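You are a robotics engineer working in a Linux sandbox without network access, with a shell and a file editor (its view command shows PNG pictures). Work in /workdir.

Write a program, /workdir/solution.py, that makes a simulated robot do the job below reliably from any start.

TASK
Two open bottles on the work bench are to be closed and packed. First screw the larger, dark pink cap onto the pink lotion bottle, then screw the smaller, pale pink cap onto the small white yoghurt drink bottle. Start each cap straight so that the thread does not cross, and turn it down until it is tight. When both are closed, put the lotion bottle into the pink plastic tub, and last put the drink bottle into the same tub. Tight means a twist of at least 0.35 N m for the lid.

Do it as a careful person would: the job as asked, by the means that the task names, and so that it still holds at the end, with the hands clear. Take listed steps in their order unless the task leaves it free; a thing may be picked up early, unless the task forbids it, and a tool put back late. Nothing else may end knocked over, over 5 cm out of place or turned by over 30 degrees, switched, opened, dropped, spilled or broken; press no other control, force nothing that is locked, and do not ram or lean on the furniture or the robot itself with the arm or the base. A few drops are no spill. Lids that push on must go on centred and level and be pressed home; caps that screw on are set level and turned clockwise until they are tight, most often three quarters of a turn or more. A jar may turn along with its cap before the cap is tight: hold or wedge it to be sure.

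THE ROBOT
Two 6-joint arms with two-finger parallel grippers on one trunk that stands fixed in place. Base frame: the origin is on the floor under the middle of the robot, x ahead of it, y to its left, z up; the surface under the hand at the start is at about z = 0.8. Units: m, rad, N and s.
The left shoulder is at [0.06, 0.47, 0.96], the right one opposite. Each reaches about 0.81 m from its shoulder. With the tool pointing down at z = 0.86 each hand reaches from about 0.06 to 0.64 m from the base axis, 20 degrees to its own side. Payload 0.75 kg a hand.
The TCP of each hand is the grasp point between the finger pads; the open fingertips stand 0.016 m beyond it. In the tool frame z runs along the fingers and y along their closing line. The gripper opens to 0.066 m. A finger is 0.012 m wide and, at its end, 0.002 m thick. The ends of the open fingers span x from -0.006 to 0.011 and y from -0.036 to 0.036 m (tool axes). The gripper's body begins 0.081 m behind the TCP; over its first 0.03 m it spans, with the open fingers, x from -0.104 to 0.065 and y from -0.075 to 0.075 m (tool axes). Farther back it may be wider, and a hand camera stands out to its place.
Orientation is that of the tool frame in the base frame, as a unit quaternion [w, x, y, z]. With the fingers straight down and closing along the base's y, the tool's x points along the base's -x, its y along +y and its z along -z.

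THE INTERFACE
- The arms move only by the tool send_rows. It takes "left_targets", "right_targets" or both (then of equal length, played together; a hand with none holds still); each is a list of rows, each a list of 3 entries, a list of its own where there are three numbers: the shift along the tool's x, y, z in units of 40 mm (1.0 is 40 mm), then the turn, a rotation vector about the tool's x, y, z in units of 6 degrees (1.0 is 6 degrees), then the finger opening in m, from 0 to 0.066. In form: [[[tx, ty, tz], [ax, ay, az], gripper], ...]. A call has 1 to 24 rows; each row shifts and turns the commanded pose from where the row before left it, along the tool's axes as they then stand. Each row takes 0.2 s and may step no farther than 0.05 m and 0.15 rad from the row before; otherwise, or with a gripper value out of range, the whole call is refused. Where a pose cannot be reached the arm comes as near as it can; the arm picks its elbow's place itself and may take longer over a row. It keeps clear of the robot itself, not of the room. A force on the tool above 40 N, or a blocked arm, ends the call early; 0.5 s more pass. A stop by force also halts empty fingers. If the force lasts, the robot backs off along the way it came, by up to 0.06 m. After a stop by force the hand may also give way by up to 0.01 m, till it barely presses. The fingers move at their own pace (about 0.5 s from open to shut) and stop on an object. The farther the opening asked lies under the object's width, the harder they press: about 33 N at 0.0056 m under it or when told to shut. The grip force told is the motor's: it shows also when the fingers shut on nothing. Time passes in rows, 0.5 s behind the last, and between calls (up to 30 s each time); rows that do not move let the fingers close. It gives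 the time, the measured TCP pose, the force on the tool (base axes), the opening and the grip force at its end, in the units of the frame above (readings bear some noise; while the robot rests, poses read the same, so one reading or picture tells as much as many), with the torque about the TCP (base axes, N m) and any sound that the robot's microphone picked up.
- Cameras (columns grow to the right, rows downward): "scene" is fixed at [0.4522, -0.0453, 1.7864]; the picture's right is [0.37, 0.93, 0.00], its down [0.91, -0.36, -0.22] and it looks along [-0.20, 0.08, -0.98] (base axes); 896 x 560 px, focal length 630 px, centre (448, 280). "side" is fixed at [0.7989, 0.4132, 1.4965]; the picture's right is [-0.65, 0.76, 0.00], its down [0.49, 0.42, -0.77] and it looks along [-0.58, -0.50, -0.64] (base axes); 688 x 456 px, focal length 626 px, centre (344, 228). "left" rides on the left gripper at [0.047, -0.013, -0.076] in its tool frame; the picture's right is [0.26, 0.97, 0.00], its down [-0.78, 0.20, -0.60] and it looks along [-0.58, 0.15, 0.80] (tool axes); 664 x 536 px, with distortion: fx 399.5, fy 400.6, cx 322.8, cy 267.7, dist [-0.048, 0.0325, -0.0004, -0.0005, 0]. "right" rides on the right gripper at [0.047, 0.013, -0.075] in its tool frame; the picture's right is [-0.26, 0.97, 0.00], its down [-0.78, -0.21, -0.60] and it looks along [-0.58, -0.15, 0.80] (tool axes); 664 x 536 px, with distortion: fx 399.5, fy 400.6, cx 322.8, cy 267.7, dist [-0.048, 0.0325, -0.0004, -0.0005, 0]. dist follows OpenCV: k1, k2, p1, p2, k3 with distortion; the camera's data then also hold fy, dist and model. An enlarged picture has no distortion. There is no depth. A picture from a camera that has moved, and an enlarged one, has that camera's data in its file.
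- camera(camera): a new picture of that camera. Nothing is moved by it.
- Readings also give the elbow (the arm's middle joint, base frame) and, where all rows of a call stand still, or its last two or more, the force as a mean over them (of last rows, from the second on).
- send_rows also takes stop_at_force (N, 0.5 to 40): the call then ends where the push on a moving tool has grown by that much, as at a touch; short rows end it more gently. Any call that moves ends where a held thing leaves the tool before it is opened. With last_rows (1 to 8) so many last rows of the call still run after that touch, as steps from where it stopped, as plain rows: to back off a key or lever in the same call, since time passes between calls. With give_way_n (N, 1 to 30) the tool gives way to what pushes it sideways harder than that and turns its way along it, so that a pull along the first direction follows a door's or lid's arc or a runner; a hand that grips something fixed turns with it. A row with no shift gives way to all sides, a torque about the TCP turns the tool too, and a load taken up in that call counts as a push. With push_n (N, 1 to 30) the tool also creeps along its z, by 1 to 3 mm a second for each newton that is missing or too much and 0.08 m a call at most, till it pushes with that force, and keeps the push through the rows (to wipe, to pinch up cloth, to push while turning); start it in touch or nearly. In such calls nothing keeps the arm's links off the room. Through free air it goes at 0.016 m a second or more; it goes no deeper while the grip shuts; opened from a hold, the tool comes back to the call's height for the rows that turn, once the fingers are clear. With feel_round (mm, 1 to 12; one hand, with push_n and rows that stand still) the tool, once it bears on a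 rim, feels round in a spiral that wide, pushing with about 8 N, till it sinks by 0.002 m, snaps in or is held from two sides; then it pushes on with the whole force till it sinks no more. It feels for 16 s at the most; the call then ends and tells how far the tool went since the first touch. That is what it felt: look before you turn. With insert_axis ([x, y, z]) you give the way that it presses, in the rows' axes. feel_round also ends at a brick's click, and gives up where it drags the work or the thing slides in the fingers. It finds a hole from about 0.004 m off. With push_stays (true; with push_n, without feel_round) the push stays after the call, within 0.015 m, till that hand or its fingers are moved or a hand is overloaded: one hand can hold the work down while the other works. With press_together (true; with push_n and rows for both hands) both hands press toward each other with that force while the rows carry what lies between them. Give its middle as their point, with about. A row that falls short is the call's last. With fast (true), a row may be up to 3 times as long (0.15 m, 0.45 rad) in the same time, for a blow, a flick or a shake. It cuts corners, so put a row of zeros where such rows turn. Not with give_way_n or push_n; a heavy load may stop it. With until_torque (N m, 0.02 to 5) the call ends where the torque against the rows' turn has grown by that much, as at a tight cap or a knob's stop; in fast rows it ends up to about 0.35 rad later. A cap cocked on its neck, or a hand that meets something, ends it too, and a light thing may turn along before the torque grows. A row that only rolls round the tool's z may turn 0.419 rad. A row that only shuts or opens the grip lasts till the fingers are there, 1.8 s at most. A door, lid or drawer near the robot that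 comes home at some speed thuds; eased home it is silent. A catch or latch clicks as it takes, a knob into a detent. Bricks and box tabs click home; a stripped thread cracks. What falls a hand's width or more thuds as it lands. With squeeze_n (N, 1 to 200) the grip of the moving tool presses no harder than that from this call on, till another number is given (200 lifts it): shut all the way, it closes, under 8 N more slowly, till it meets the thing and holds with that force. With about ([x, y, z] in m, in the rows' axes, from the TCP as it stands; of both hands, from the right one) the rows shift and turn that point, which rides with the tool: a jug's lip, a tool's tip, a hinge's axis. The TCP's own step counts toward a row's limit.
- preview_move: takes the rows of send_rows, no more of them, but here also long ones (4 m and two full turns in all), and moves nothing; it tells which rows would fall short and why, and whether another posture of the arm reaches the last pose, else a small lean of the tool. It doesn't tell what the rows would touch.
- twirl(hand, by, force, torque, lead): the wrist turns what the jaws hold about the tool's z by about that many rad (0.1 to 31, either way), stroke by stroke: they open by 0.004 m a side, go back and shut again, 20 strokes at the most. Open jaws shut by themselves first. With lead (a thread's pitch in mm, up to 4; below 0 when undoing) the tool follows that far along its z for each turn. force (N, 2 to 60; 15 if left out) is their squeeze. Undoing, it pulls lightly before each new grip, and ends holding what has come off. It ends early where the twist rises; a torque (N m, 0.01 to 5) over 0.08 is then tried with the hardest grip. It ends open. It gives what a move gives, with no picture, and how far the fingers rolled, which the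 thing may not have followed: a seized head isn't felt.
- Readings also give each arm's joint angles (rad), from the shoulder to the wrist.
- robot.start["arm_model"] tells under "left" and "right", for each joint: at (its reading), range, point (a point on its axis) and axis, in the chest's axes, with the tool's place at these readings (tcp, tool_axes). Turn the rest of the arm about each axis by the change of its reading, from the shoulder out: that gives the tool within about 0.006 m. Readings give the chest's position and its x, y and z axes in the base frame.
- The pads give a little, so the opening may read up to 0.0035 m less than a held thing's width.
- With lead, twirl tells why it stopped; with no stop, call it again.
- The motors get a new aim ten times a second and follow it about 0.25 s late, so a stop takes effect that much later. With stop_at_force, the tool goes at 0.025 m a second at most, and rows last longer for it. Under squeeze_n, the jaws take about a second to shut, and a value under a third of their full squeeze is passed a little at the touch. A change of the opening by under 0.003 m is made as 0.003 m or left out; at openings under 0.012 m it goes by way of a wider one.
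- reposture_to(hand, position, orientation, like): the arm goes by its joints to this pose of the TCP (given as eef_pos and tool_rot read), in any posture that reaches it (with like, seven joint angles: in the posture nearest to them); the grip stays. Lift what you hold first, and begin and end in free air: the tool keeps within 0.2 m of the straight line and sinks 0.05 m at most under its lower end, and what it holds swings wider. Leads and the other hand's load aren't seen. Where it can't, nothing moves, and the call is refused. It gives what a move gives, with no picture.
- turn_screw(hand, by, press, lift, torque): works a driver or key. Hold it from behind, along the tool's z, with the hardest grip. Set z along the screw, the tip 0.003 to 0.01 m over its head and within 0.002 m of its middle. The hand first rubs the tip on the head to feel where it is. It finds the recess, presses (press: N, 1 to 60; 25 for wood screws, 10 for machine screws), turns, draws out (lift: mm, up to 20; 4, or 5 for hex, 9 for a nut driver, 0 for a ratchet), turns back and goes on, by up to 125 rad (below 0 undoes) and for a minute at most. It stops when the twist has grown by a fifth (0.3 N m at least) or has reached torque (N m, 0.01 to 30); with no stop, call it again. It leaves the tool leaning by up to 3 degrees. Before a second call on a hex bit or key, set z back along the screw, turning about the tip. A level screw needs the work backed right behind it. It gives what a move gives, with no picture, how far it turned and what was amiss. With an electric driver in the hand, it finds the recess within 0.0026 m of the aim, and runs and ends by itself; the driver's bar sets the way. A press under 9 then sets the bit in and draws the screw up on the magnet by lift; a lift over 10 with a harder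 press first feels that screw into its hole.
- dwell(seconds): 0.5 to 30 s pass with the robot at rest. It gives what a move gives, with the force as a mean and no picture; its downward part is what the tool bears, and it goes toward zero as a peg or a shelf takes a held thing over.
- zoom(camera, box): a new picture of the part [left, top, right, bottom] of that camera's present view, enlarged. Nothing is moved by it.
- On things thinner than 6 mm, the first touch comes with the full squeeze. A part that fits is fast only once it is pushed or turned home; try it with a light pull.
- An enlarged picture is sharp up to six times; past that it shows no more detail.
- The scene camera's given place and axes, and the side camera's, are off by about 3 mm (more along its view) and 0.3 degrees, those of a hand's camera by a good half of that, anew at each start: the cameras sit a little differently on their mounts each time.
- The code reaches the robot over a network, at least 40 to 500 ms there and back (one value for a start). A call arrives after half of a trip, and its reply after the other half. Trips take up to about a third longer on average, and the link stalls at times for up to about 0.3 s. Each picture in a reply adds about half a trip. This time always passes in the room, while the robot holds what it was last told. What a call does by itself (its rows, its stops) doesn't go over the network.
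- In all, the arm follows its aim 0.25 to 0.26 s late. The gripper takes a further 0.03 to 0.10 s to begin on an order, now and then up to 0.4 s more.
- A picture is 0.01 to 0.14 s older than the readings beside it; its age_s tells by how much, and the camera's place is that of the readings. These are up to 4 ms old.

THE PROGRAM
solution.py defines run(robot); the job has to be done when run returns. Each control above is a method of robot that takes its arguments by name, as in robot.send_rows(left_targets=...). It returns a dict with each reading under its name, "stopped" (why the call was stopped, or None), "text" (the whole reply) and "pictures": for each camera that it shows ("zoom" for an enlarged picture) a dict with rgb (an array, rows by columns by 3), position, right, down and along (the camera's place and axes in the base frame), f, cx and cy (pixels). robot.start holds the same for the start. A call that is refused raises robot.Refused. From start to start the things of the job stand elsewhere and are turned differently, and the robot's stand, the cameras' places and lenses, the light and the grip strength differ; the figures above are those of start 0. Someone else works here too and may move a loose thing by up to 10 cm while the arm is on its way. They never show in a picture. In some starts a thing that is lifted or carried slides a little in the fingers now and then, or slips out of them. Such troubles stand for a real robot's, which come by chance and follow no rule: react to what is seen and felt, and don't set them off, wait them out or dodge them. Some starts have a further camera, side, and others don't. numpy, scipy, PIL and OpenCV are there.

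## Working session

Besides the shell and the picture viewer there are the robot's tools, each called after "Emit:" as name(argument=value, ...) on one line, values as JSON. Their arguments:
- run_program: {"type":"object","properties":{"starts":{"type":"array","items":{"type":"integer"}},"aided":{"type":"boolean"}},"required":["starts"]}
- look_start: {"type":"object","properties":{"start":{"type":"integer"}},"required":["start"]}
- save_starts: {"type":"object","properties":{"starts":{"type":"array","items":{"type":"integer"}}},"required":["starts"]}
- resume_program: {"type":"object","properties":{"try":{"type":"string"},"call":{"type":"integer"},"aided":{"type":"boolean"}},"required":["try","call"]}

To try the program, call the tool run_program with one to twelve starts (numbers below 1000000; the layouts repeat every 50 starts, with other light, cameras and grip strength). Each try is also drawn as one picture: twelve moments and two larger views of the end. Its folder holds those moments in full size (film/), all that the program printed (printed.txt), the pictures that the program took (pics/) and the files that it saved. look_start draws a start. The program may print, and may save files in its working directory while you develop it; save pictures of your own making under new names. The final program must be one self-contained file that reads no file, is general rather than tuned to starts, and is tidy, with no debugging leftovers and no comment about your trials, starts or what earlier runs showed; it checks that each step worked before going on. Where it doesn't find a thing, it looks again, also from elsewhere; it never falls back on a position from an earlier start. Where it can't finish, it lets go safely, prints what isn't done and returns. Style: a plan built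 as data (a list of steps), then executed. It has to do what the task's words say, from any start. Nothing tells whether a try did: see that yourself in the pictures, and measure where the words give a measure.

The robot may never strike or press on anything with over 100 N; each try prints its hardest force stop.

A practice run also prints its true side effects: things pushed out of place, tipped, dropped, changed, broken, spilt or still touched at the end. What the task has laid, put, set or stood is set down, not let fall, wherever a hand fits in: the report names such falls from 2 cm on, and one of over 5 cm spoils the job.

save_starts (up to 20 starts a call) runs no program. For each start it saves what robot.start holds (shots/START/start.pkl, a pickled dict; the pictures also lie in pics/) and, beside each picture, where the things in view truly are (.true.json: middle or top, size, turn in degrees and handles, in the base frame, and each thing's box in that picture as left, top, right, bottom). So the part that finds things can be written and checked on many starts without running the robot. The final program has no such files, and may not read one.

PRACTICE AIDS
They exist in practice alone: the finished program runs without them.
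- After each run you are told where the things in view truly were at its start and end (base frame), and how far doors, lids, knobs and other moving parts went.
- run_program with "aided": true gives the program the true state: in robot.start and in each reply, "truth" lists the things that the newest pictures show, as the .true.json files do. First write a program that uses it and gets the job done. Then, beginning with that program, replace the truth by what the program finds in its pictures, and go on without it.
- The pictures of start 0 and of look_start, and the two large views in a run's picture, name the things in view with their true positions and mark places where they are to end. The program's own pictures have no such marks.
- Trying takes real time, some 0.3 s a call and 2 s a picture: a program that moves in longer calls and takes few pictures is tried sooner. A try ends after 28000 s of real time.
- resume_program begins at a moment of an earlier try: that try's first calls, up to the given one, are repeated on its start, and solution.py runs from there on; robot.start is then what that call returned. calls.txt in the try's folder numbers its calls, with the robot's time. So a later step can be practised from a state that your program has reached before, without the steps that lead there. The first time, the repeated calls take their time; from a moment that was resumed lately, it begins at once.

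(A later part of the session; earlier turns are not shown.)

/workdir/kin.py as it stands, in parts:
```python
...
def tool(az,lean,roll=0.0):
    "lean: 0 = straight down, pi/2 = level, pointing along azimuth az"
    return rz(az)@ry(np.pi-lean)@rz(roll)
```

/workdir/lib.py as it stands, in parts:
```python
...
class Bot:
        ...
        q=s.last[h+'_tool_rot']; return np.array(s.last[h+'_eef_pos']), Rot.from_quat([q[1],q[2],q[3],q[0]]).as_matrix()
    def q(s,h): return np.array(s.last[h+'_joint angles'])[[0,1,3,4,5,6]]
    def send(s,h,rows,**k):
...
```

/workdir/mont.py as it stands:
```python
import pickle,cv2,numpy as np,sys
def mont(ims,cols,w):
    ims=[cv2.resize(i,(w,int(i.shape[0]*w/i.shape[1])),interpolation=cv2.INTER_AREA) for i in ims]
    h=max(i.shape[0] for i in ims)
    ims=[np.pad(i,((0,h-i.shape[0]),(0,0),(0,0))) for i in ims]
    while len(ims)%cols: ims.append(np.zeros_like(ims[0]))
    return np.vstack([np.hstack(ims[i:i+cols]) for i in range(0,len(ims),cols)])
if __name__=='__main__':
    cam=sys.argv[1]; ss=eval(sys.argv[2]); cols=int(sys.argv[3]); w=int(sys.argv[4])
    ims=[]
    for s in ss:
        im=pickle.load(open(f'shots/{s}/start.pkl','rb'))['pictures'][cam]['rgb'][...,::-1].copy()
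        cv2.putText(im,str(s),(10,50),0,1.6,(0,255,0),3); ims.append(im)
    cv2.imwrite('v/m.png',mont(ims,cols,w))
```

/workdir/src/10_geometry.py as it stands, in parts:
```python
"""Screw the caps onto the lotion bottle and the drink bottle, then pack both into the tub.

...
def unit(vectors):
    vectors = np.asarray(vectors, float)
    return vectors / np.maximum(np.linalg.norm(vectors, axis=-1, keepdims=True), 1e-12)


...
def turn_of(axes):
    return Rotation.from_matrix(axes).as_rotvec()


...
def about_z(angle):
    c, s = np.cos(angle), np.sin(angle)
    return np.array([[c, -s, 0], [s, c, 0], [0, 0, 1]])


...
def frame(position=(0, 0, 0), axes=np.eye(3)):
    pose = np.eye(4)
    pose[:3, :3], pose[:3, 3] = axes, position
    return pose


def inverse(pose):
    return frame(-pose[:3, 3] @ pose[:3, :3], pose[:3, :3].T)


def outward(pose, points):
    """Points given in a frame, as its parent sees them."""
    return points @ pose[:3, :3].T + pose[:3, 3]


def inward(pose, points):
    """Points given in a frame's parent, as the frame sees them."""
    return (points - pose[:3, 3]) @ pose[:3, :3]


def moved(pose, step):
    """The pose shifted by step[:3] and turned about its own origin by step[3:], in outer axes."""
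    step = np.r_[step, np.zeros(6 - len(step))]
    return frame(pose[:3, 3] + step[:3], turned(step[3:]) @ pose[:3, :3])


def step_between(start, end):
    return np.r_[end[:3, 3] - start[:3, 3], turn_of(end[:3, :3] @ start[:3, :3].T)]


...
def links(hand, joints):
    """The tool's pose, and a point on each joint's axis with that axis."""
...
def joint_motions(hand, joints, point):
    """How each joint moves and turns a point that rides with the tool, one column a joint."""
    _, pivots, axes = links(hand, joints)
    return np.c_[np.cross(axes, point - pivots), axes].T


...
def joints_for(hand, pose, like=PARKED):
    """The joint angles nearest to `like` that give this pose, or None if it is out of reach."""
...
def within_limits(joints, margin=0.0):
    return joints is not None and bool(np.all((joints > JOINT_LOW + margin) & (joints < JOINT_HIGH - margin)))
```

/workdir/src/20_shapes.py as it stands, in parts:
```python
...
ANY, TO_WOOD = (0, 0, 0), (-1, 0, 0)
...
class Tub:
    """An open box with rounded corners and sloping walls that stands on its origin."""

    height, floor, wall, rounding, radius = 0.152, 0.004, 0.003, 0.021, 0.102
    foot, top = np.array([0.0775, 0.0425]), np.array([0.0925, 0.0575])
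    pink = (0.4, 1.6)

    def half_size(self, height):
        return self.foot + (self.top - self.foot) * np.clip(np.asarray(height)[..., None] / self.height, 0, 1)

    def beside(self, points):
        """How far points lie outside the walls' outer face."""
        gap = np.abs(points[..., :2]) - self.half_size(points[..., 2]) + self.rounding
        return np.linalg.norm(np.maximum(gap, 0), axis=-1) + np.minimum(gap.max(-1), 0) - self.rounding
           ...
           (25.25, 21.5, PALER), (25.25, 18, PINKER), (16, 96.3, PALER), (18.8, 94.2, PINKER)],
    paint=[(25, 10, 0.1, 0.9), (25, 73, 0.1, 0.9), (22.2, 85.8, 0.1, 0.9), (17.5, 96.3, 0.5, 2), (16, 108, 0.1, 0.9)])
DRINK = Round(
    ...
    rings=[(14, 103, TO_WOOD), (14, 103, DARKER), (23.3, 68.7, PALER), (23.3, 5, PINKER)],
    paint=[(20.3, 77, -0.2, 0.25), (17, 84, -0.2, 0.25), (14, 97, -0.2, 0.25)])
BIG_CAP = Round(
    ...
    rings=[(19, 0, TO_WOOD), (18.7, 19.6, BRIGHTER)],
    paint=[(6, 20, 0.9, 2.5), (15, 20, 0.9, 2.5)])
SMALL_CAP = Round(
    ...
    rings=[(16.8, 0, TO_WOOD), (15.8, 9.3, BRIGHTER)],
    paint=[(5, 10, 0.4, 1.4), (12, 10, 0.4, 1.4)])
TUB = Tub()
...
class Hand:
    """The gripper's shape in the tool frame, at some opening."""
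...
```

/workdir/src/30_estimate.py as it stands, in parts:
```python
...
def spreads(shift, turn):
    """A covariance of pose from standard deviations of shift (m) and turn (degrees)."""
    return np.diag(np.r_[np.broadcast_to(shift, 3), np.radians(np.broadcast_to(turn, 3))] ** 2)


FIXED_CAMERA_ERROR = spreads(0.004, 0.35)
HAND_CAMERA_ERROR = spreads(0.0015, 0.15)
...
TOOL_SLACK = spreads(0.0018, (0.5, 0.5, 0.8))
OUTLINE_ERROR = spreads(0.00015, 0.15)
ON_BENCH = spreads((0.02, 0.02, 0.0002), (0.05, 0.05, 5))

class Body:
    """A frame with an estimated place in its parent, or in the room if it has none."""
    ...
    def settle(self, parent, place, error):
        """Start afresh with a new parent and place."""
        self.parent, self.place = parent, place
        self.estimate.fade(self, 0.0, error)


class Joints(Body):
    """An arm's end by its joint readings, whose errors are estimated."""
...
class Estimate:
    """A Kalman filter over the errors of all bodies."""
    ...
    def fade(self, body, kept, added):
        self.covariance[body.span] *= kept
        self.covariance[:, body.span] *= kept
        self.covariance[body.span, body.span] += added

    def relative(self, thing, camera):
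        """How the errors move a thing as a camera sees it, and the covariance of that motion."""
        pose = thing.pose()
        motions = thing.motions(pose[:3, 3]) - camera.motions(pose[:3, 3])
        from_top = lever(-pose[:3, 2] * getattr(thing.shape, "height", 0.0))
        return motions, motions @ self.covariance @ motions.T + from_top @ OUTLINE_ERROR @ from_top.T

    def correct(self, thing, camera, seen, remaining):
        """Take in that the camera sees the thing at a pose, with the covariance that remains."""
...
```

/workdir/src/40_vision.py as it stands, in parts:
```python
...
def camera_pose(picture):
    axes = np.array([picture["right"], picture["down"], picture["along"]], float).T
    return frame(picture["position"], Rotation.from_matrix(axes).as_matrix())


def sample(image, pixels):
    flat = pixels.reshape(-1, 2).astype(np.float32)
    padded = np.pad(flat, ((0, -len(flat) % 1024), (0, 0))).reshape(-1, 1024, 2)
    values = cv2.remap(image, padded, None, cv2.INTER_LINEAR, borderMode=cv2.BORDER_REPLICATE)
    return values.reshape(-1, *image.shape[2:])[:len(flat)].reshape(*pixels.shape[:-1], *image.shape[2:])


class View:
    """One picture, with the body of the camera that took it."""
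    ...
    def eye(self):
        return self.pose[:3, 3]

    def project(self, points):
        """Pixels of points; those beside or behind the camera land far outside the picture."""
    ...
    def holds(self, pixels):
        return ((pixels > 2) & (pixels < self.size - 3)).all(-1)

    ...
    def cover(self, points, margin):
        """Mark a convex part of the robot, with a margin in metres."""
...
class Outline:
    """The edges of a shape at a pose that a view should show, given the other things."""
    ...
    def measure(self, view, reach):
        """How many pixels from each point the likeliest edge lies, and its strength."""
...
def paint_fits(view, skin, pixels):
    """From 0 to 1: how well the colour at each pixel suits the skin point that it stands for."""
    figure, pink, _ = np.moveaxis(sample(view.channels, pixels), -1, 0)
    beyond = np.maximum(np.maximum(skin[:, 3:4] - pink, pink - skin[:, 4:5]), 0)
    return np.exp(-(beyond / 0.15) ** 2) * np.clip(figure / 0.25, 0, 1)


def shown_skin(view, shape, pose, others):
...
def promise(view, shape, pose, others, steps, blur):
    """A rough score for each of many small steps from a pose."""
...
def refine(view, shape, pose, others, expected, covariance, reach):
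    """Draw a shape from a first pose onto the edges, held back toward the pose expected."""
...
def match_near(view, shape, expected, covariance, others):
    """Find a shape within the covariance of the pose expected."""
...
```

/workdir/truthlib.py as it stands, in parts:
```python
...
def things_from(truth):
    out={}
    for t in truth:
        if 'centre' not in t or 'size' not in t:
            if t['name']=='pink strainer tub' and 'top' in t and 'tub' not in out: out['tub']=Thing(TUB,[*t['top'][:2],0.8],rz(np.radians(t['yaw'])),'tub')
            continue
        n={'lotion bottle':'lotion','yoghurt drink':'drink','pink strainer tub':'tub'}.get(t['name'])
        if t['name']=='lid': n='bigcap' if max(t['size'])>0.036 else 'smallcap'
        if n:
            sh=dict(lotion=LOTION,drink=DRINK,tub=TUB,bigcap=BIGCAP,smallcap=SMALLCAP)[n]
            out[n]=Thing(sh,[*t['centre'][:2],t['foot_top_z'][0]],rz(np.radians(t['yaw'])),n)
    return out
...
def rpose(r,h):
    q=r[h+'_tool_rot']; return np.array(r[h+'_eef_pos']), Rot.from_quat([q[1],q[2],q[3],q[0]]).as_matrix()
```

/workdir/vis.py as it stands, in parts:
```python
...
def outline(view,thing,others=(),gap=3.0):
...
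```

```bash
cd /workdir && sed -i 's/^ON_BENCH = spreads((0.02, 0.02, 0.0002), (0.05, 0.05, 5))/ON_BENCH = spreads((0.05, 0.05, 0.0002), (0.05, 0.05, 8))/' src/30_estimate.py && cat > src/50_arm.py <<'EOF'
# ---------------------------------------------------------------- an arm

ROW_SHIFT, ROW_TURN, ROWS_A_CALL = 0.04, np.radians(6), 24


def pose_read(reply, hand):
    w, x, y, z = reply[hand + "_tool_rot"]
    return frame(reply[hand + "_eef_pos"], Rotation.from_quat([x, y, z, w]).as_matrix())


def row(shift=(0, 0, 0), turn=(0, 0, 0), opening=FULL_OPENING):
    return [[float(s) / ROW_SHIFT for s in shift], [float(t) / ROW_TURN for t in turn], float(opening)]


class Arm:
    """One arm: its readings, and where its tool and camera truly are."""

    def __init__(self, estimate, hand, start):
        self.hand, self.estimate = hand, estimate
        self.joints = Joints(estimate, hand)
        self.tool = Body(estimate, hand + " tool", Hand(FULL_OPENING), self.joints, frame(), TOOL_SLACK)
        self.mount = inverse(pose_read(start, hand)) @ camera_pose(start["pictures"][hand])
        self.camera = Body(estimate, hand, None, self.tool, self.mount, HAND_CAMERA_ERROR)
        self.opening, self.load, self.calibrations = FULL_OPENING, None, 0
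        self.take_readings(start)

    def take_readings(self, reply):
        self.width = reply[self.hand + "_width"]
        self.force = np.array(reply[self.hand + "_force"])
        self.moment = np.array(reply[self.hand + "_moment"])
        self.tool.shape = Hand(self.width)
        self.take_pose(pose_read(reply, self.hand), np.delete(reply[self.hand + "_joint angles"], 2))

    def take_pose(self, pose, joints):
        """Adopt a pose as read. The farther the arm has gone, the less is known of its slack."""
        weights = np.repeat((20, 2), 3)
        motions = joint_motions(self.hand, joints, pose[:3, 3]) * weights[:, None]
        miss = step_between(links(self.hand, joints)[0], pose) * weights
        joints = joints + np.linalg.solve(motions.T @ motions + np.eye(6), motions.T @ miss)
        kept = np.exp(-np.linalg.norm((joints - self.joints.read) * (1, 1, 1, 0.5, 0.5, 0.3)) / 0.8)
        self.joints.read = joints
        self.tool.place = moved(frame(), kept * step_between(frame(), self.tool.place))
        self.estimate.fade(self.tool, kept, (1 - kept**2) * TOOL_SLACK)

    def pose(self):
        return self.tool.pose()

    def angles(self):
        return self.joints.read + self.joints.offsets

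    def angles_for(self, pose, like=None):
        """True joint angles for a true pose, or None if the arm cannot take it."""
        angles = joints_for(self.hand, pose @ inverse(self.tool.place), self.angles() if like is None else like)
        return angles if angles is not None and within_limits(angles - self.joints.offsets) else None

    def pose_at(self, angles):
        return links(self.hand, angles)[0] @ self.tool.place

    def bones(self, angles):
        """Shoulder, elbow and wrist, after the foot of the arm's base."""
        pivots = links(self.hand, angles)[1]
        return np.array([pivots[0] - 0.13 * UP, *pivots[1:4]])

    def rows(self, path):
        """The rows that lead through a list of true joint angles."""
        poses = [links(self.hand, angles - self.joints.offsets)[0] for angles in [self.angles(), *path]]
        steps = [inverse(before) @ after for before, after in zip(poses, poses[1:])]
        return [row(step[:3, 3], turn_of(step[:3, :3]), self.opening) for step in steps]


EOF
cat > src/60_world.py <<'EOF'
# ---------------------------------------------------------------- seeing the bench

SHAPES = {"tub": TUB, "lotion bottle": LOTION, "drink bottle": DRINK, "large cap": BIG_CAP, "small cap": SMALL_CAP}
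SEARCHED = np.array([(0.2, -0.4), (0.76, 0.4)])


class Bench:
    """The robot, the things of the job, and the looking for them."""

    def __init__(self, robot):
        self.robot, self.estimate = robot, Estimate()
        self.arms = {hand: Arm(self.estimate, hand, robot.start) for hand in SIDE}
        self.things = {name: Body(self.estimate, name, shape) for name, shape in SHAPES.items()}
        self.fixed = {name: picture for name, picture in robot.start["pictures"].items() if name not in SIDE}
        self.cameras = {name: Body(self.estimate, name, None, None, camera_pose(picture), FIXED_CAMERA_ERROR)
                        for name, picture in self.fixed.items()}
        self.cameras.update({hand: arm.camera for hand, arm in self.arms.items()})
        self.wood = dict.fromkeys(self.cameras, np.array([205, 180, 145], np.float32))
        for name, picture in robot.start["pictures"].items():
            self.view_of(name, picture)

    def known(self, *left_out):
        return [thing for thing in self.things.values() if thing.place is not None and thing not in left_out]

    def view_of(self, name, picture):
        """A view with the robot's own parts marked in it."""
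        own = self.arms.get(name)
        if own:
            own.take_pose(camera_pose(picture) @ inverse(own.mount), own.joints.read)
        view = View(picture, self.cameras[name], self.wood[name])
        self.wood[name] = view.wood
        if own and own.load is None and own.width > 0.05 and own.calibrations < 3:
            self.calibrate(own, view)
        for arm in self.arms.values():
            parts = arm.tool.shape.parts
            for part in parts[:2 * len(FINGER_BLOCKS)] if arm is own else parts:
                view.cover(outward(arm.pose(), part), 0.0007 if arm is own else 0.005)
            bones = arm.bones(arm.angles())
            ball = LINK_RADIUS * unit(np.array(list(itertools.product((-1, 0, 1), repeat=3))))
            for start, end in () if arm is own else zip(bones, bones[1:]):
                view.cover((np.linspace(start, end, 12)[:, None] + ball).reshape(-1, 3), 0.005)
        return view

    def calibrate(self, arm, view):
        """Learn how the hand's camera sits from where it shows the open fingers."""
        covariance = self.estimate.relative(arm.tool, arm.camera)[1]
        match = refine(view, arm.tool.shape, arm.pose(), [], arm.pose(), covariance, 5 if arm.calibrations else 16)
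        if match.fit > 0.6:
            self.estimate.correct(arm.tool, arm.camera, match.pose, match.covariance)
            arm.calibrations += 1
            view.pose = arm.camera.pose()
        return match

    def take_in(self, view, thing, match):
        if match.good:
            self.estimate.correct(thing, view.camera, match.pose, match.covariance)
            view.pose = view.camera.pose()
        return match

    def follow(self, view, thing):
        """Find a thing near where it is thought to be."""
        covariance = self.estimate.relative(thing, view.camera)[1]
        return self.take_in(view, thing, match_near(view, thing.shape, thing.pose(), covariance, self.known(thing)))

    def follow_all(self, view):
        """Find all known things in a view, the plainest first; gives a match for each."""
        shares = {thing: Outline(view, thing.shape, thing.pose(), self.known(thing), most=60).share
                  for thing in self.known()}
        order = sorted((thing for thing in shares if shares[thing] > 0.1), key=lambda thing: -shares[thing])
        matches = {thing: self.follow(view, thing) for thing in order}
        for i, thing in enumerate(order):
            if not matches[thing].good and any(matches[later].good for later in order[i:]):
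                matches[thing] = self.follow(view, thing)
        return matches

    def search(self, view, thing):
        """Look for a thing all over the bench; it stays unknown if the view does not show it."""
        shape, others = thing.shape, self.known(thing)
        tile, pitch = (0.14, 0.009) if shape is TUB else (0.07, 0.003)
        within = np.arange(-tile / 2, tile / 2, pitch)
        steps = np.array([(x, y, 0, 0, 0, 0) for x in within for y in within])
        candidates = []
        for x, y in itertools.product(*(np.arange(low + tile / 2, high, tile) for low, high in SEARCHED.T)):
            middle = np.array([x, y, BENCH + shape.height / 2])
            if not view.holds(view.project(middle + steps[:, :3])).any():
                continue
            blur = int(np.clip(round(pitch * view.focal[0] / np.linalg.norm(middle - view.eye)), 1, 10))
            for heading in np.arange(0, np.pi, np.pi / 20 if shape is TUB else np.pi):
                pose = frame((x, y, BENCH), about_z(heading))
                scores = promise(view, shape, pose, others, steps, blur)
                candidates.append((scores.max(), moved(pose, steps[scores.argmax()]), blur))
        matches = []
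        for _, pose, blur in sorted(candidates, key=lambda candidate: -candidate[0])[:5]:
            thing.settle(None, pose, ON_BENCH)
            covariance = self.estimate.relative(thing, view.camera)[1]
            matches.append((refine(view, shape, pose, others, pose, covariance, 1.5 * blur + 2), pose))
        matches = [(match, pose) for match, pose in matches if match.good and match.outline.share > 0.4]
        match, pose = max(matches, key=lambda m: m[0].fit * m[0].paint, default=(None, None))
        thing.settle(None, pose, ON_BENCH)
        return match and self.take_in(view, thing, match)


EOF
cat > build.sh <<'EOF'
#!/bin/bash
cd /workdir && cat src/*.py > core.py && python -c "import core"
EOF
chmod +x build.sh && ./build.sh
cat > dbg.py <<'EOF'
import numpy as np, cv2, pickle, json, glob
from core import *
from mont import mont
np.set_printoptions(precision=2,suppress=True,linewidth=200)
def true_things(truth):
    out={}
    for t in truth or []:
        if 'centre' not in t or 'size' not in t:
            if t['name']=='pink strainer tub' and 'top' in t and 'tub' not in out: out['tub']=frame([*t['top'][:2],0.8],about_z(np.radians(t['yaw'])))
            continue
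        n={'lotion bottle':'lotion bottle','yoghurt drink':'drink bottle','pink strainer tub':'tub'}.get(t['name'])
        if t['name']=='lid': n='large cap' if max(t['size'])>0.036 else 'small cap'
        if n: out[n]=frame([*t['centre'][:2],t['foot_top_z'][0]],about_z(np.radians(t['yaw'])))
    return out
def start(s):
    st=pickle.load(open(f'/workdir/shots/{s}/start.pkl','rb')); tr=[]
    for f in glob.glob(f'/workdir/shots/{s}/pics/*.true.json'): tr+=json.load(open(f))['things']
    return st,true_things(tr)
class Fake:
    def __init__(s,st): s.start=st
def draw(view,matches,k=2,box=None,text=''):
    im=cv2.resize(np.clip(view.colours-BLACK,0,255).astype(np.uint8)[...,::-1],None,fx=k,fy=k,interpolation=cv2.INTER_CUBIC)
    m=cv2.resize((view.robot_range<9).astype(np.uint8),None,fx=k,fy=k,interpolation=cv2.INTER_NEAREST)
    im[(cv2.dilate(m,np.ones((3,3),np.uint8))-m)>0]=(255,255,0)
    P=[]
    for mt in matches:
        if not mt or not len(mt.outline): continue
        o=mt.outline; P.append(o.pixels)
        for i,uv in enumerate(o.pixels):
            col=(0,255,0) if hasattr(o,'hits') and o.hits[i] else (0,0,255)
            if not mt.good and col[1]: col=(0,255,255)
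            cv2.circle(im,tuple((((uv+0.5)*k-0.5)*8).round().astype(int)),8,col,-1,cv2.LINE_AA,3)
    if box is not None and P:
        pts=np.vstack(P)*k; c=(pts.min(0)+pts.max(0))/2; h=max(np.ptp(pts,axis=0).max()/2+10*k,20*k)
        im=cv2.getRectSubPix(im,(int(2*h),int(2*h)),(float(c[0]),float(c[1]))); im=cv2.resize(im,(box,box),interpolation=cv2.INTER_AREA)
    cv2.putText(im,text,(5,22),0,0.7,(255,0,0),2)
    return im
def say(m): return '-' if not m else f'{m.fit:.2f}/{m.paint:.2f}/{m.outline.share:.2f}'
EOF
cat > o1.py <<'EOF'
from dbg import *
import sys,time
s=int(sys.argv[1]); show=eval(sys.argv[2])
log=pickle.load(open(f'runs/006_start{s}/log.pkl','rb')); st,T=start(s); T.update(true_things(log[0]['truth']))
b=Bench(Fake(st)); print([a.calibrations for a in b.arms.values()]); ims=[]
for i,l in enumerate(log):
    if i==0: continue
    t0=time.time()
    for a in b.arms.values(): a.take_readings(l['read'])
    v=b.view_of(l['tag'].split(':')[1],l['pic'])
    M={t:b.search(v,t) for t in b.things.values()} if i==1 else b.follow_all(v)
    print(i,l['tag'],' '.join(f'{t.name[:3]}:{say(m)}' for t,m in M.items()),f'{time.time()-t0:.1f}s')
    if i in(1,2,len(log)-1): print('   err',{t.name[:3]:((t.pose()-T[t.name])[:3,3]*1000).round(1).tolist() for t in b.known()})
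    if i in show: ims.append(draw(v,M.values(),1,text=str(i)))
print([np.degrees(a.joints.offsets) for a in b.arms.values()])
cv2.imwrite('v/m.png',mont(ims,3,664))
EOF
rm -f v/m.png; python o1.py 41 "[1,2,9,14,22,42]"
```

```text
[1, 1]
1 all:scene tub:0.89/1.00/0.88 lot:0.99/0.99/1.00 dri:0.72/0.99/1.00 lar:- sma:1.00/1.00/1.00 6.7s
   err {'tub': [8.2, -3.6, 0.0], 'lot': [9.2, -4.2, -0.0], 'dri': [9.4, -3.9, -0.0], 'sma': [10.1, -4.5, -0.0]}
2 all:side tub:0.62/0.91/1.00 lot:0.78/0.86/0.99 dri:0.69/0.74/1.00 sma:0.64/0.96/1.00 0.2s
   err {'tub': [6.0, -1.8, -0.1], 'lot': [6.8, -2.0, 0.1], 'dri': [6.9, -1.7, 0.0], 'sma': [7.4, -2.0, -0.0]}
3 big:left lot:0.86/0.99/1.00 dri:0.00/0.00/0.00 tub:0.60/1.00/0.67 1.0s
4 big:left lot:0.89/0.97/1.00 sma:0.87/1.00/1.00 dri:0.76/1.00/0.74 0.2s
5 big:left  0.0s
6 big:left lot:0.90/0.96/1.00 tub:0.61/1.00/0.22 0.1s
7 big:left lot:0.84/0.98/0.68 tub:0.71/1.00/0.13 0.1s
8 big:left lot:0.84/0.90/0.45 0.1s
9 big:left lot:0.79/0.91/0.29 0.1s
10 lotion:left tub:0.72/1.00/1.00 lot:0.80/0.98/1.00 0.1s
11 lotion:left dri:0.90/1.00/1.00 sma:0.99/1.00/1.00 lot:0.80/1.00/0.97 tub:0.83/1.00/0.15 0.2s
12 lotion:left lot:0.82/0.94/1.00 dri:0.88/0.99/0.70 0.2s
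13 lotion:left lot:0.80/0.87/1.00 0.1s
14 lotion:left lot:0.77/0.99/1.00 tub:0.53/1.00/0.73 0.1s
15 lotion:left lot:0.79/1.00/1.00 dri:0.90/1.00/1.00 tub:0.48/1.00/0.33 0.2s
16 tub:left tub:0.69/1.00/0.77 0.1s
17 tub:left tub:0.88/1.00/0.21 0.1s
18 tub:left tub:0.95/1.00/0.25 0.1s
19 level:left tub:0.86/1.00/0.37 0.1s
20 level:left tub:0.91/1.00/0.35 0.1s
21 level:left tub:0.70/1.00/0.49 lot:0.66/0.99/0.44 dri:1.00/1.00/0.11 0.2s
22 level:left lot:0.77/0.99/0.50 tub:0.62/1.00/0.41 dri:1.00/1.00/0.18 0.1s
23 small:right lot:0.63/0.88/1.00 dri:0.84/0.86/1.00 sma:0.74/0.99/1.00 tub:0.36/1.00/0.54 1.3s
24 small:right sma:0.99/1.00/1.00 dri:0.83/0.98/0.47 0.1s
25 small:right sma:0.74/0.96/1.00 lot:0.45/0.77/0.66 0.1s
26 small:right dri:0.88/0.93/1.00 sma:0.81/1.00/1.00 lot:0.54/0.81/0.82 tub:0.27/1.00/0.21 0.2s
27 small:right sma:0.80/1.00/1.00 dri:0.79/0.98/0.67 lot:0.46/0.63/0.37 0.1s
28 small:right sma:0.79/1.00/1.00 dri:0.75/1.00/0.37 lot:0.58/0.78/0.21 0.2s
29 small:right sma:0.78/1.00/1.00 dri:0.74/1.00/0.30 0.1s
30 drink:right dri:0.69/0.95/1.00 tub:0.76/1.00/0.53 0.1s
31 drink:right dri:0.74/1.00/1.00 sma:0.94/1.00/0.51 tub:0.50/1.00/0.35 0.1s
32 drink:right dri:0.76/0.99/1.00 sma:0.92/1.00/0.69 0.1s
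33 drink:right lot:0.61/0.76/1.00 dri:0.52/0.82/1.00 0.1s
34 drink:right dri:0.69/0.93/1.00 tub:0.66/1.00/0.39 0.1s
35 drink:right dri:0.78/1.00/1.00 tub:0.53/1.00/0.33 0.1s
36 tub:right tub:0.69/0.94/0.82 0.1s
37 tub:right tub:0.90/1.00/0.21 0.1s
38 tub:right tub:0.86/1.00/0.27 0.1s
39 level:right tub:0.80/0.98/0.28 0.1s
40 level:right tub:0.78/0.98/0.39 0.1s
41 level:right tub:0.53/0.91/0.45 dri:0.64/0.84/0.46 lot:0.39/0.95/0.29 0.1s
42 level:right tub:0.59/0.87/0.42 dri:0.73/0.83/0.45 lot:0.36/0.97/0.20 0.1s
   err {'tub': [1.5, -2.3, -0.2], 'lot': [3.2, -1.7, 0.1], 'dri': [1.8, -1.5, 0.2], 'sma': [0.9, -0.8, -0.1]}
[array([-0.3 , -0.28,  0.63,  1.81, -2.1 ,  9.05]), array([-1.64, -0.06, -0.42,  3.13,  1.54,  2.49])]
```

View /workdir/v/m.png

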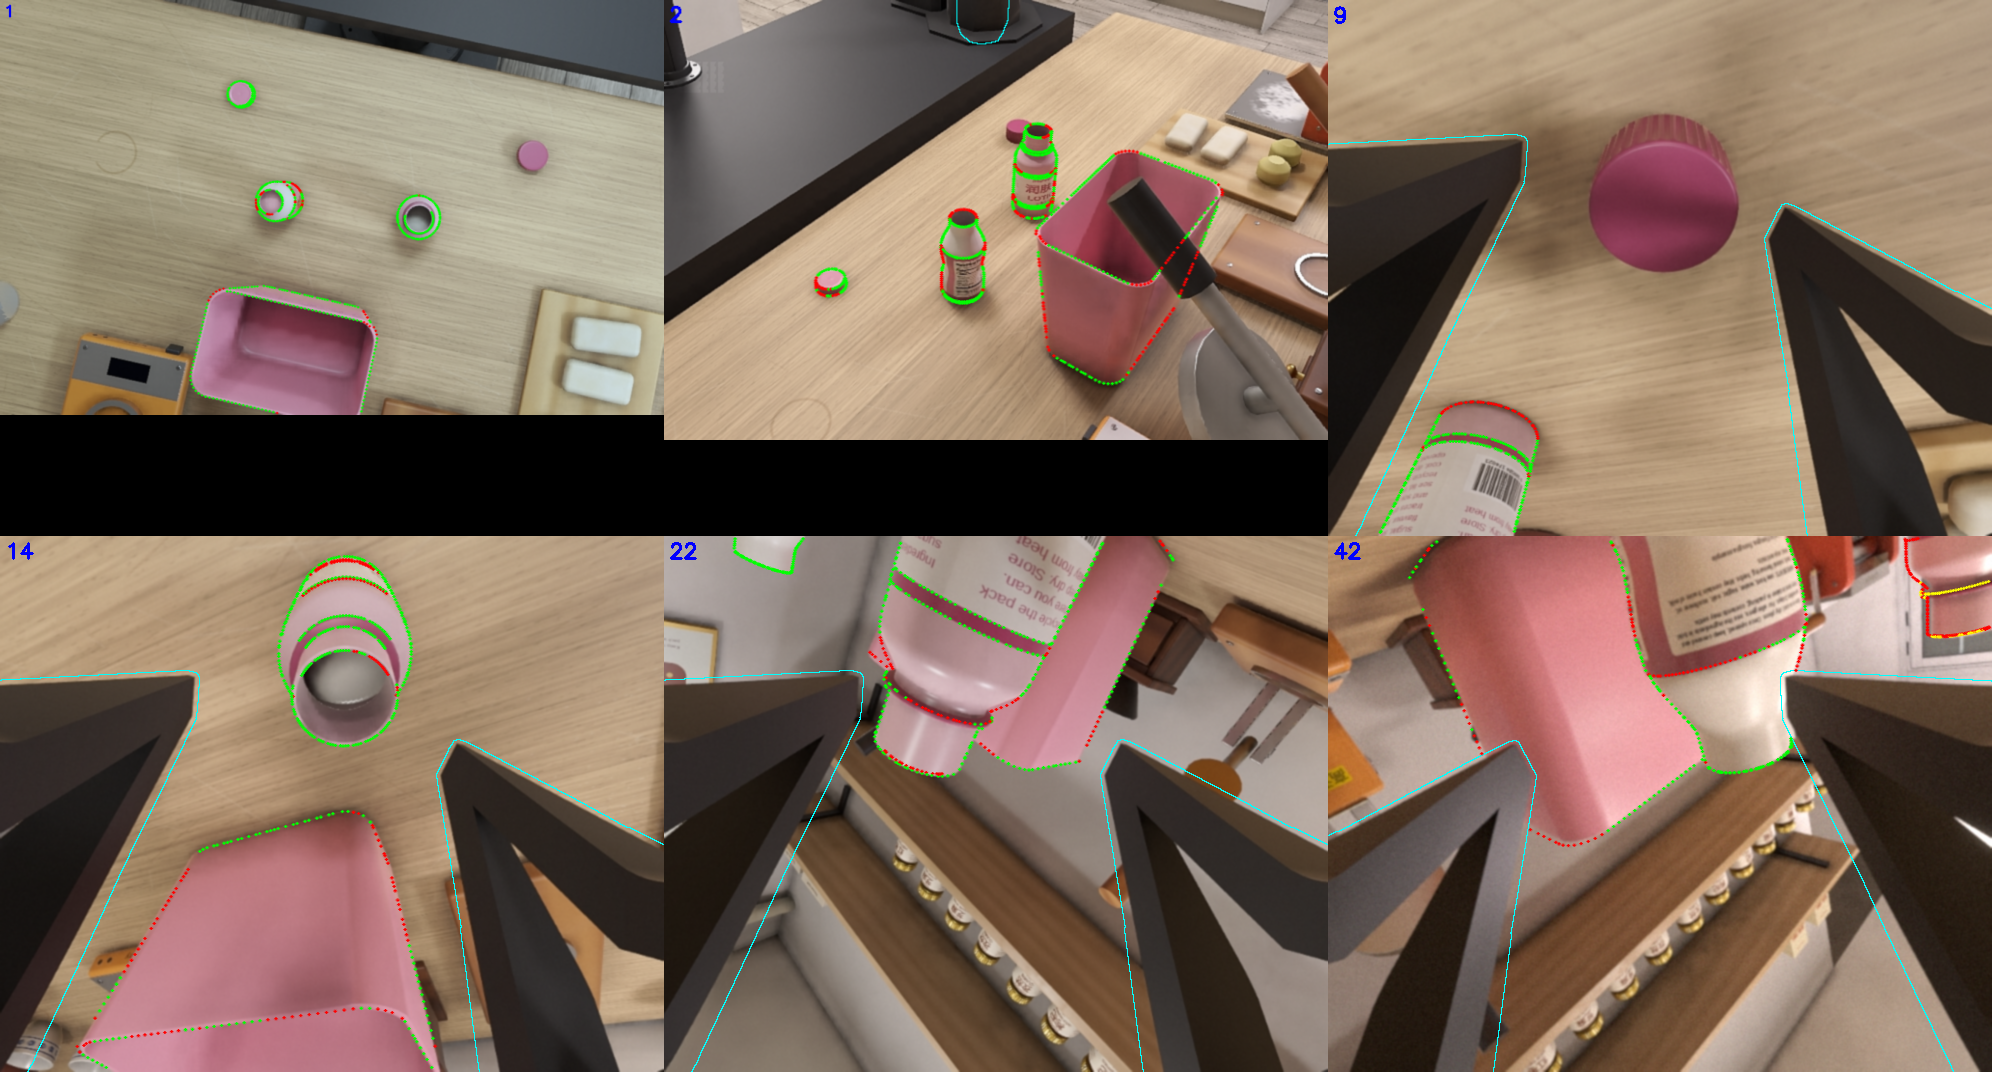

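```bash
cd /workdir && cat > o2.py <<'EOF'
"collect well fitted views with truth as the first guess"
from dbg import *
import sys,copy
out=[]
def seed(b,T):
    for n,p in T.items(): b.things[n].settle(None,p,spreads((0.0004,0.0004,0.0002),(0.05,0.05,0.4)))
for t in (BIG_CAP,SMALL_CAP,LOTION,DRINK): t.paint[:,2:]=(-1,5)
TUB.pink=(-1,5)
def keep(tag,v,pic,M,b):
    for t,m in M.items():
        if m.in_view and m.fit>0.45:
            out.append(dict(tag=tag,name=t.name,pic=pic,cam=v.pose.copy(),pose=t.pose(),wood=v.wood,others={o.name:o.pose() for o in b.known(t)},rr=v.robot_range.astype(np.float16)))
for s in (41,21,29):
    log=pickle.load(open(f'runs/006_start{s}/log.pkl','rb')); st,T=start(s); T.update(true_things(log[0]['truth']))
    b=Bench(Fake(st)); seed(b,T)
    for i,l in enumerate(log):
        if i==0 or (s==21 and i>22): continue
        for a in b.arms.values(): a.take_readings(l['read'])
        v=b.view_of(l['tag'].split(':')[1],l['pic']); M=b.follow_all(v); keep(f'{s}.{i}',v,l['pic'],M,b)
pickle.dump(out,open('v/views.pkl','wb')); print(len(out))
col={}
def colours(v,t,b,key):
    sk=shown_skin(v,t.shape,t.pose(),b.known(t))
    if len(sk)<3: return
    c=sample(v.channels,v.project(sk[:,:3])); z=np.round((sk[:,2]-0.8)*1000)
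    for zz in np.unique(z) if t.shape in (LOTION,DRINK) else [None]:
        m=(z==zz) if zz is not None else z>-99
        if m.sum()>2: col.setdefault((t.name,zz,key),[]).append(np.median(c[m],0))
for s in range(50):
    st,T=start(s); b=Bench(Fake(st)); seed(b,T)
    for n,pic in st['pictures'].items():
        v=b.view_of(n,pic); M=b.follow_all(v)
        for t,m in M.items():
            if m.good: colours(v,t,b,'hand' if n in SIDE else 'fix')
for k in sorted(col,key=str):
    a=np.array(col[k]); print(k,len(a),'fig',np.percentile(a[:,0],[0,5,50,95,100]),'pink',np.percentile(a[:,1],[0,5,50,95,100]),'br',np.percentile(a[:,2],[0,50,100]))
EOF
python o2.py
```

```text
242
('drink bottle', np.float64(77.0), 'fix') 99 fig [0.15 0.23 0.43 0.57 0.58] pink [0.01 0.04 0.07 0.09 0.1 ] br [-0.22  0.13  0.27]
('drink bottle', np.float64(77.0), 'hand') 81 fig [0.36 0.38 0.48 0.56 0.6 ] pink [0.03 0.05 0.06 0.08 0.1 ] br [-0.03  0.19  0.38]
('drink bottle', np.float64(84.0), 'fix') 98 fig [0.19 0.26 0.48 0.56 0.58] pink [0.01 0.04 0.08 0.1  0.12] br [-0.18  0.11  0.27]
('drink bottle', np.float64(84.0), 'hand') 78 fig [0.36 0.4  0.5  0.56 0.59] pink [0.04 0.04 0.06 0.09 0.12] br [0.   0.2  0.33]
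('drink bottle', np.float64(97.0), 'fix') 98 fig [0.05 0.13 0.47 0.54 0.55] pink [0.   0.04 0.09 0.16 0.19] br [-0.28  0.07  0.18]
('drink bottle', np.float64(97.0), 'hand') 71 fig [0.3  0.32 0.44 0.52 0.57] pink [0.04 0.05 0.07 0.11 0.17] br [-0.07  0.11  0.22]
('large cap', None, 'fix') 89 fig [0.83 0.88 1.24 1.45 1.61] pink [0.44 0.51 0.82 0.98 1.07] br [-0.3  -0.12  0.05]
('large cap', None, 'hand') 52 fig [1.04 1.09 1.31 1.43 1.44] pink [0.52 0.63 0.86 0.99 1.01] br [-0.3  -0.14  0.06]
('lotion bottle', np.float64(10.0), 'fix') 90 fig [-0.02  0.03  0.25  0.55  0.59] pink [0.07 0.08 0.19 0.26 0.3 ] br [-0.63 -0.14  0.1 ]
('lotion bottle', np.float64(10.0), 'hand') 73 fig [0.02 0.18 0.27 0.34 0.4 ] pink [-0.    0.08  0.18  0.23  0.26] br [-0.38 -0.17  0.08]
('lotion bottle', np.float64(108.0), 'fix') 93 fig [0.22 0.29 0.61 0.7  0.77] pink [0.19 0.22 0.27 0.35 0.4 ] br [-0.36 -0.06  0.13]
('lotion bottle', np.float64(108.0), 'hand') 58 fig [0.37 0.45 0.52 0.69 0.82] pink [0.21 0.22 0.25 0.3  0.38] br [-0.31 -0.03  0.12]
('lotion bottle', np.float64(73.0), 'fix') 94 fig [0.18 0.26 0.39 0.63 0.69] pink [0.15 0.16 0.22 0.27 0.29] br [-0.32 -0.06  0.11]
('lotion bottle', np.float64(73.0), 'hand') 72 fig [0.19 0.29 0.44 0.53 0.57] pink [0.12 0.17 0.22 0.25 0.27] br [-0.3  -0.04  0.11]
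('lotion bottle', np.float64(86.0), 'fix') 94 fig [0.37 0.45 0.57 0.72 0.75] pink [0.19 0.2  0.23 0.26 0.3 ] br [-0.17  0.04  0.19]
('lotion bottle', np.float64(86.0), 'hand') 71 fig [0.5  0.55 0.59 0.68 0.73] pink [0.18 0.19 0.23 0.28 0.3 ] br [-0.16  0.05  0.19]
('lotion bottle', np.float64(96.0), 'fix') 89 fig [0.44 0.6  0.78 1.05 1.13] pink [0.29 0.35 0.5  0.69 0.76] br [-0.67 -0.34 -0.08]
('lotion bottle', np.float64(96.0), 'hand') 65 fig [0.76 0.89 1.08 1.2  1.25] pink [0.27 0.58 0.74 0.91 0.98] br [-0.86 -0.36  0.14]
('lotion bottle', np.float64(97.0), 'fix') 6 fig [0.85 0.86 0.95 1.06 1.08] pink [0.51 0.52 0.62 0.68 0.68] br [-0.42 -0.36 -0.09]
('small cap', None, 'fix') 90 fig [0.64 0.73 0.85 0.96 0.98] pink [0.24 0.38 0.45 0.52 0.54] br [-0.1   0.07  0.15]
('small cap', None, 'hand') 50 fig [0.81 0.86 0.91 0.99 1.02] pink [0.38 0.42 0.49 0.55 0.56] br [-0.08  0.1   0.17]
('tub', None, 'fix') 99 fig [0.47 0.63 0.87 0.94 0.97] pink [0.42 0.46 0.55 0.72 0.74] br [-0.58 -0.2   0.05]
('tub', None, 'hand') 81 fig [0.72 0.75 0.82 0.93 0.99] pink [0.4  0.43 0.47 0.58 0.63] br [-0.29 -0.05  0.1 ]
```

```bash
cd /workdir && python - <<'EOF'
import re
s=open('src/20_shapes.py').read()
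s=s.replace("paint=[(25, 10, 0.1, 0.9), (25, 73, 0.1, 0.9), (22.2, 85.8, 0.1, 0.9), (17.5, 96.3, 0.5, 2), (16, 108, 0.1, 0.9)])","paint=[(25, 73, 0.15, 0.35), (22.2, 85.8, 0.15, 0.35), (17.5, 96.3, 0.35, 1.1), (16, 108, 0.15, 0.4)])")
s=s.replace("paint=[(20.3, 77, -0.2, 0.25), (17, 84, -0.2, 0.25), (14, 97, -0.2, 0.25)])","paint=[(20.3, 77, -0.05, 0.13), (17, 84, -0.05, 0.13), (14, 97, -0.05, 0.17)])")
s=s.replace("paint=[(6, 20, 0.9, 2.5), (15, 20, 0.9, 2.5)])","paint=[(6, 20, 0.55, 1.5), (15, 20, 0.55, 1.5), (19, 10, 0.55, 1.5)])")
s=s.replace("paint=[(5, 10, 0.4, 1.4), (12, 10, 0.4, 1.4)])","paint=[(5, 10, 0.33, 0.7), (12, 10, 0.33, 0.7), (16.4, 4, 0.33, 0.7)])")
s=s.replace("pink = (0.4, 1.6)","pink = (0.4, 0.9)")
open('src/20_shapes.py','w').write(s)
s=open('src/40_vision.py').read()
s=s.replace("np.exp(-(beyond / 0.15) ** 2)","np.exp(-(beyond / 0.12) ** 2)")
open('src/40_vision.py','w').write(s)
EOF
./build.sh
cat > o3.py <<'EOF'
from dbg import *
import sys
class O:
    def __init__(s,n,p): s.shape=SHAPES[n]; s.p=p
    def pose(s): return s.p
def load(name,close):
    out=[]
    for d in pickle.load(open('v/views.pkl','rb')):
        if d['name']!=name: continue
        v=View(d['pic'],O('tub',d['cam']),d['wood']); v.robot_range=d['rr'].astype(np.float32); v.channels=v.channels
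        if v.focal[0]/np.linalg.norm(v.eye-d['pose'][:3,3]-UP*SHAPES[name].height*0.7)/1000<close: continue
        out.append((d['tag'],v,d['pose'],[O(n,p) for n,p in d['others'].items()]))
    return out
COV=spreads(0.002,0.4)
if __name__=='__main__':
  import matplotlib; matplotlib.use('Agg'); import matplotlib.pyplot as plt
  fig,ax=plt.subplots(2,4,figsize=(18,9))
  for j,name in enumerate(['lotion bottle','drink bottle','large cap','small cap']):
    R=[]; V=load(name,2.2); sh=SHAPES[name]
    for tag,v,p,oth in V:
        m=refine(v,sh,p,oth,p,COV,2); o=Outline(v,sh,m.pose,oth); g,s=o.measure(v,2.0)
        L=inward(m.pose,o.points); r=np.hypot(L[:,0],L[:,1]); N=o.normals@m.pose[:3,:3]
        nr=(N[:,:2]*unit(L[:,:2])).sum(1)
        R.append(np.c_[r*1000,L[:,2]*1000,g/o.scale*1000,s,nr,N[:,2],(o.change[:,1:]!=0).any(1)])
    R=np.vstack(R); print(name,len(V))
    ring=np.zeros(len(R),bool)
    for r,z,c in sh.rings:
        m=(abs(R[:,0]-r*1000)<1e-3)&(abs(R[:,1]-z*1000)<1e-3)&((R[:,6]==1)==(c!=TO_WOOD)); ring|=m; k=m&(R[:,3]>0.05)
        A=R[k][:,4:6]; w=np.ones(k.sum())
        for _ in range(10): x=np.linalg.solve(A.T@(A*w[:,None])+np.eye(2)*2,A.T@(w*R[k,2])); w=1/(1+((R[k,2]-A@x)/0.25)**2)**2
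        print('  ring',r*1000,z*1000,c,'n',m.sum(),'strong',round(k.sum()/max(1,m.sum()),2),'dr,dz',x,'inl',round((abs(R[k,2]-A@x)<0.3).mean(),2),'s',np.median(R[m,3]).round(2))
    k=~ring&(R[:,3]>0.05); Q=R[k]
    ax[0,j].scatter(Q[:,2],Q[:,1],s=1,c=Q[:,5]); ax[0,j].set_xlim(-1.5,1.5); ax[0,j].grid(); ax[0,j].set_title(name)
    ax[1,j].scatter(Q[:,0]+Q[:,2]*Q[:,4],Q[:,1]+Q[:,2]*Q[:,5],s=1); ax[1,j].plot(*(sh.profile.T*1000),'r',lw=0.6); ax[1,j].grid()
  plt.tight_layout(); plt.savefig('v/m.png',dpi=90)
EOF
rm -f v/m.png; python o3.py
```

```text
Traceback (most recent call last):
  File "/workdir/o3.py", line 16, in <module>
    import matplotlib; matplotlib.use('Agg'); import matplotlib.pyplot as plt
    ^^^^^^^^^^^^^^^^^
ModuleNotFoundError: No module named 'matplotlib'
```

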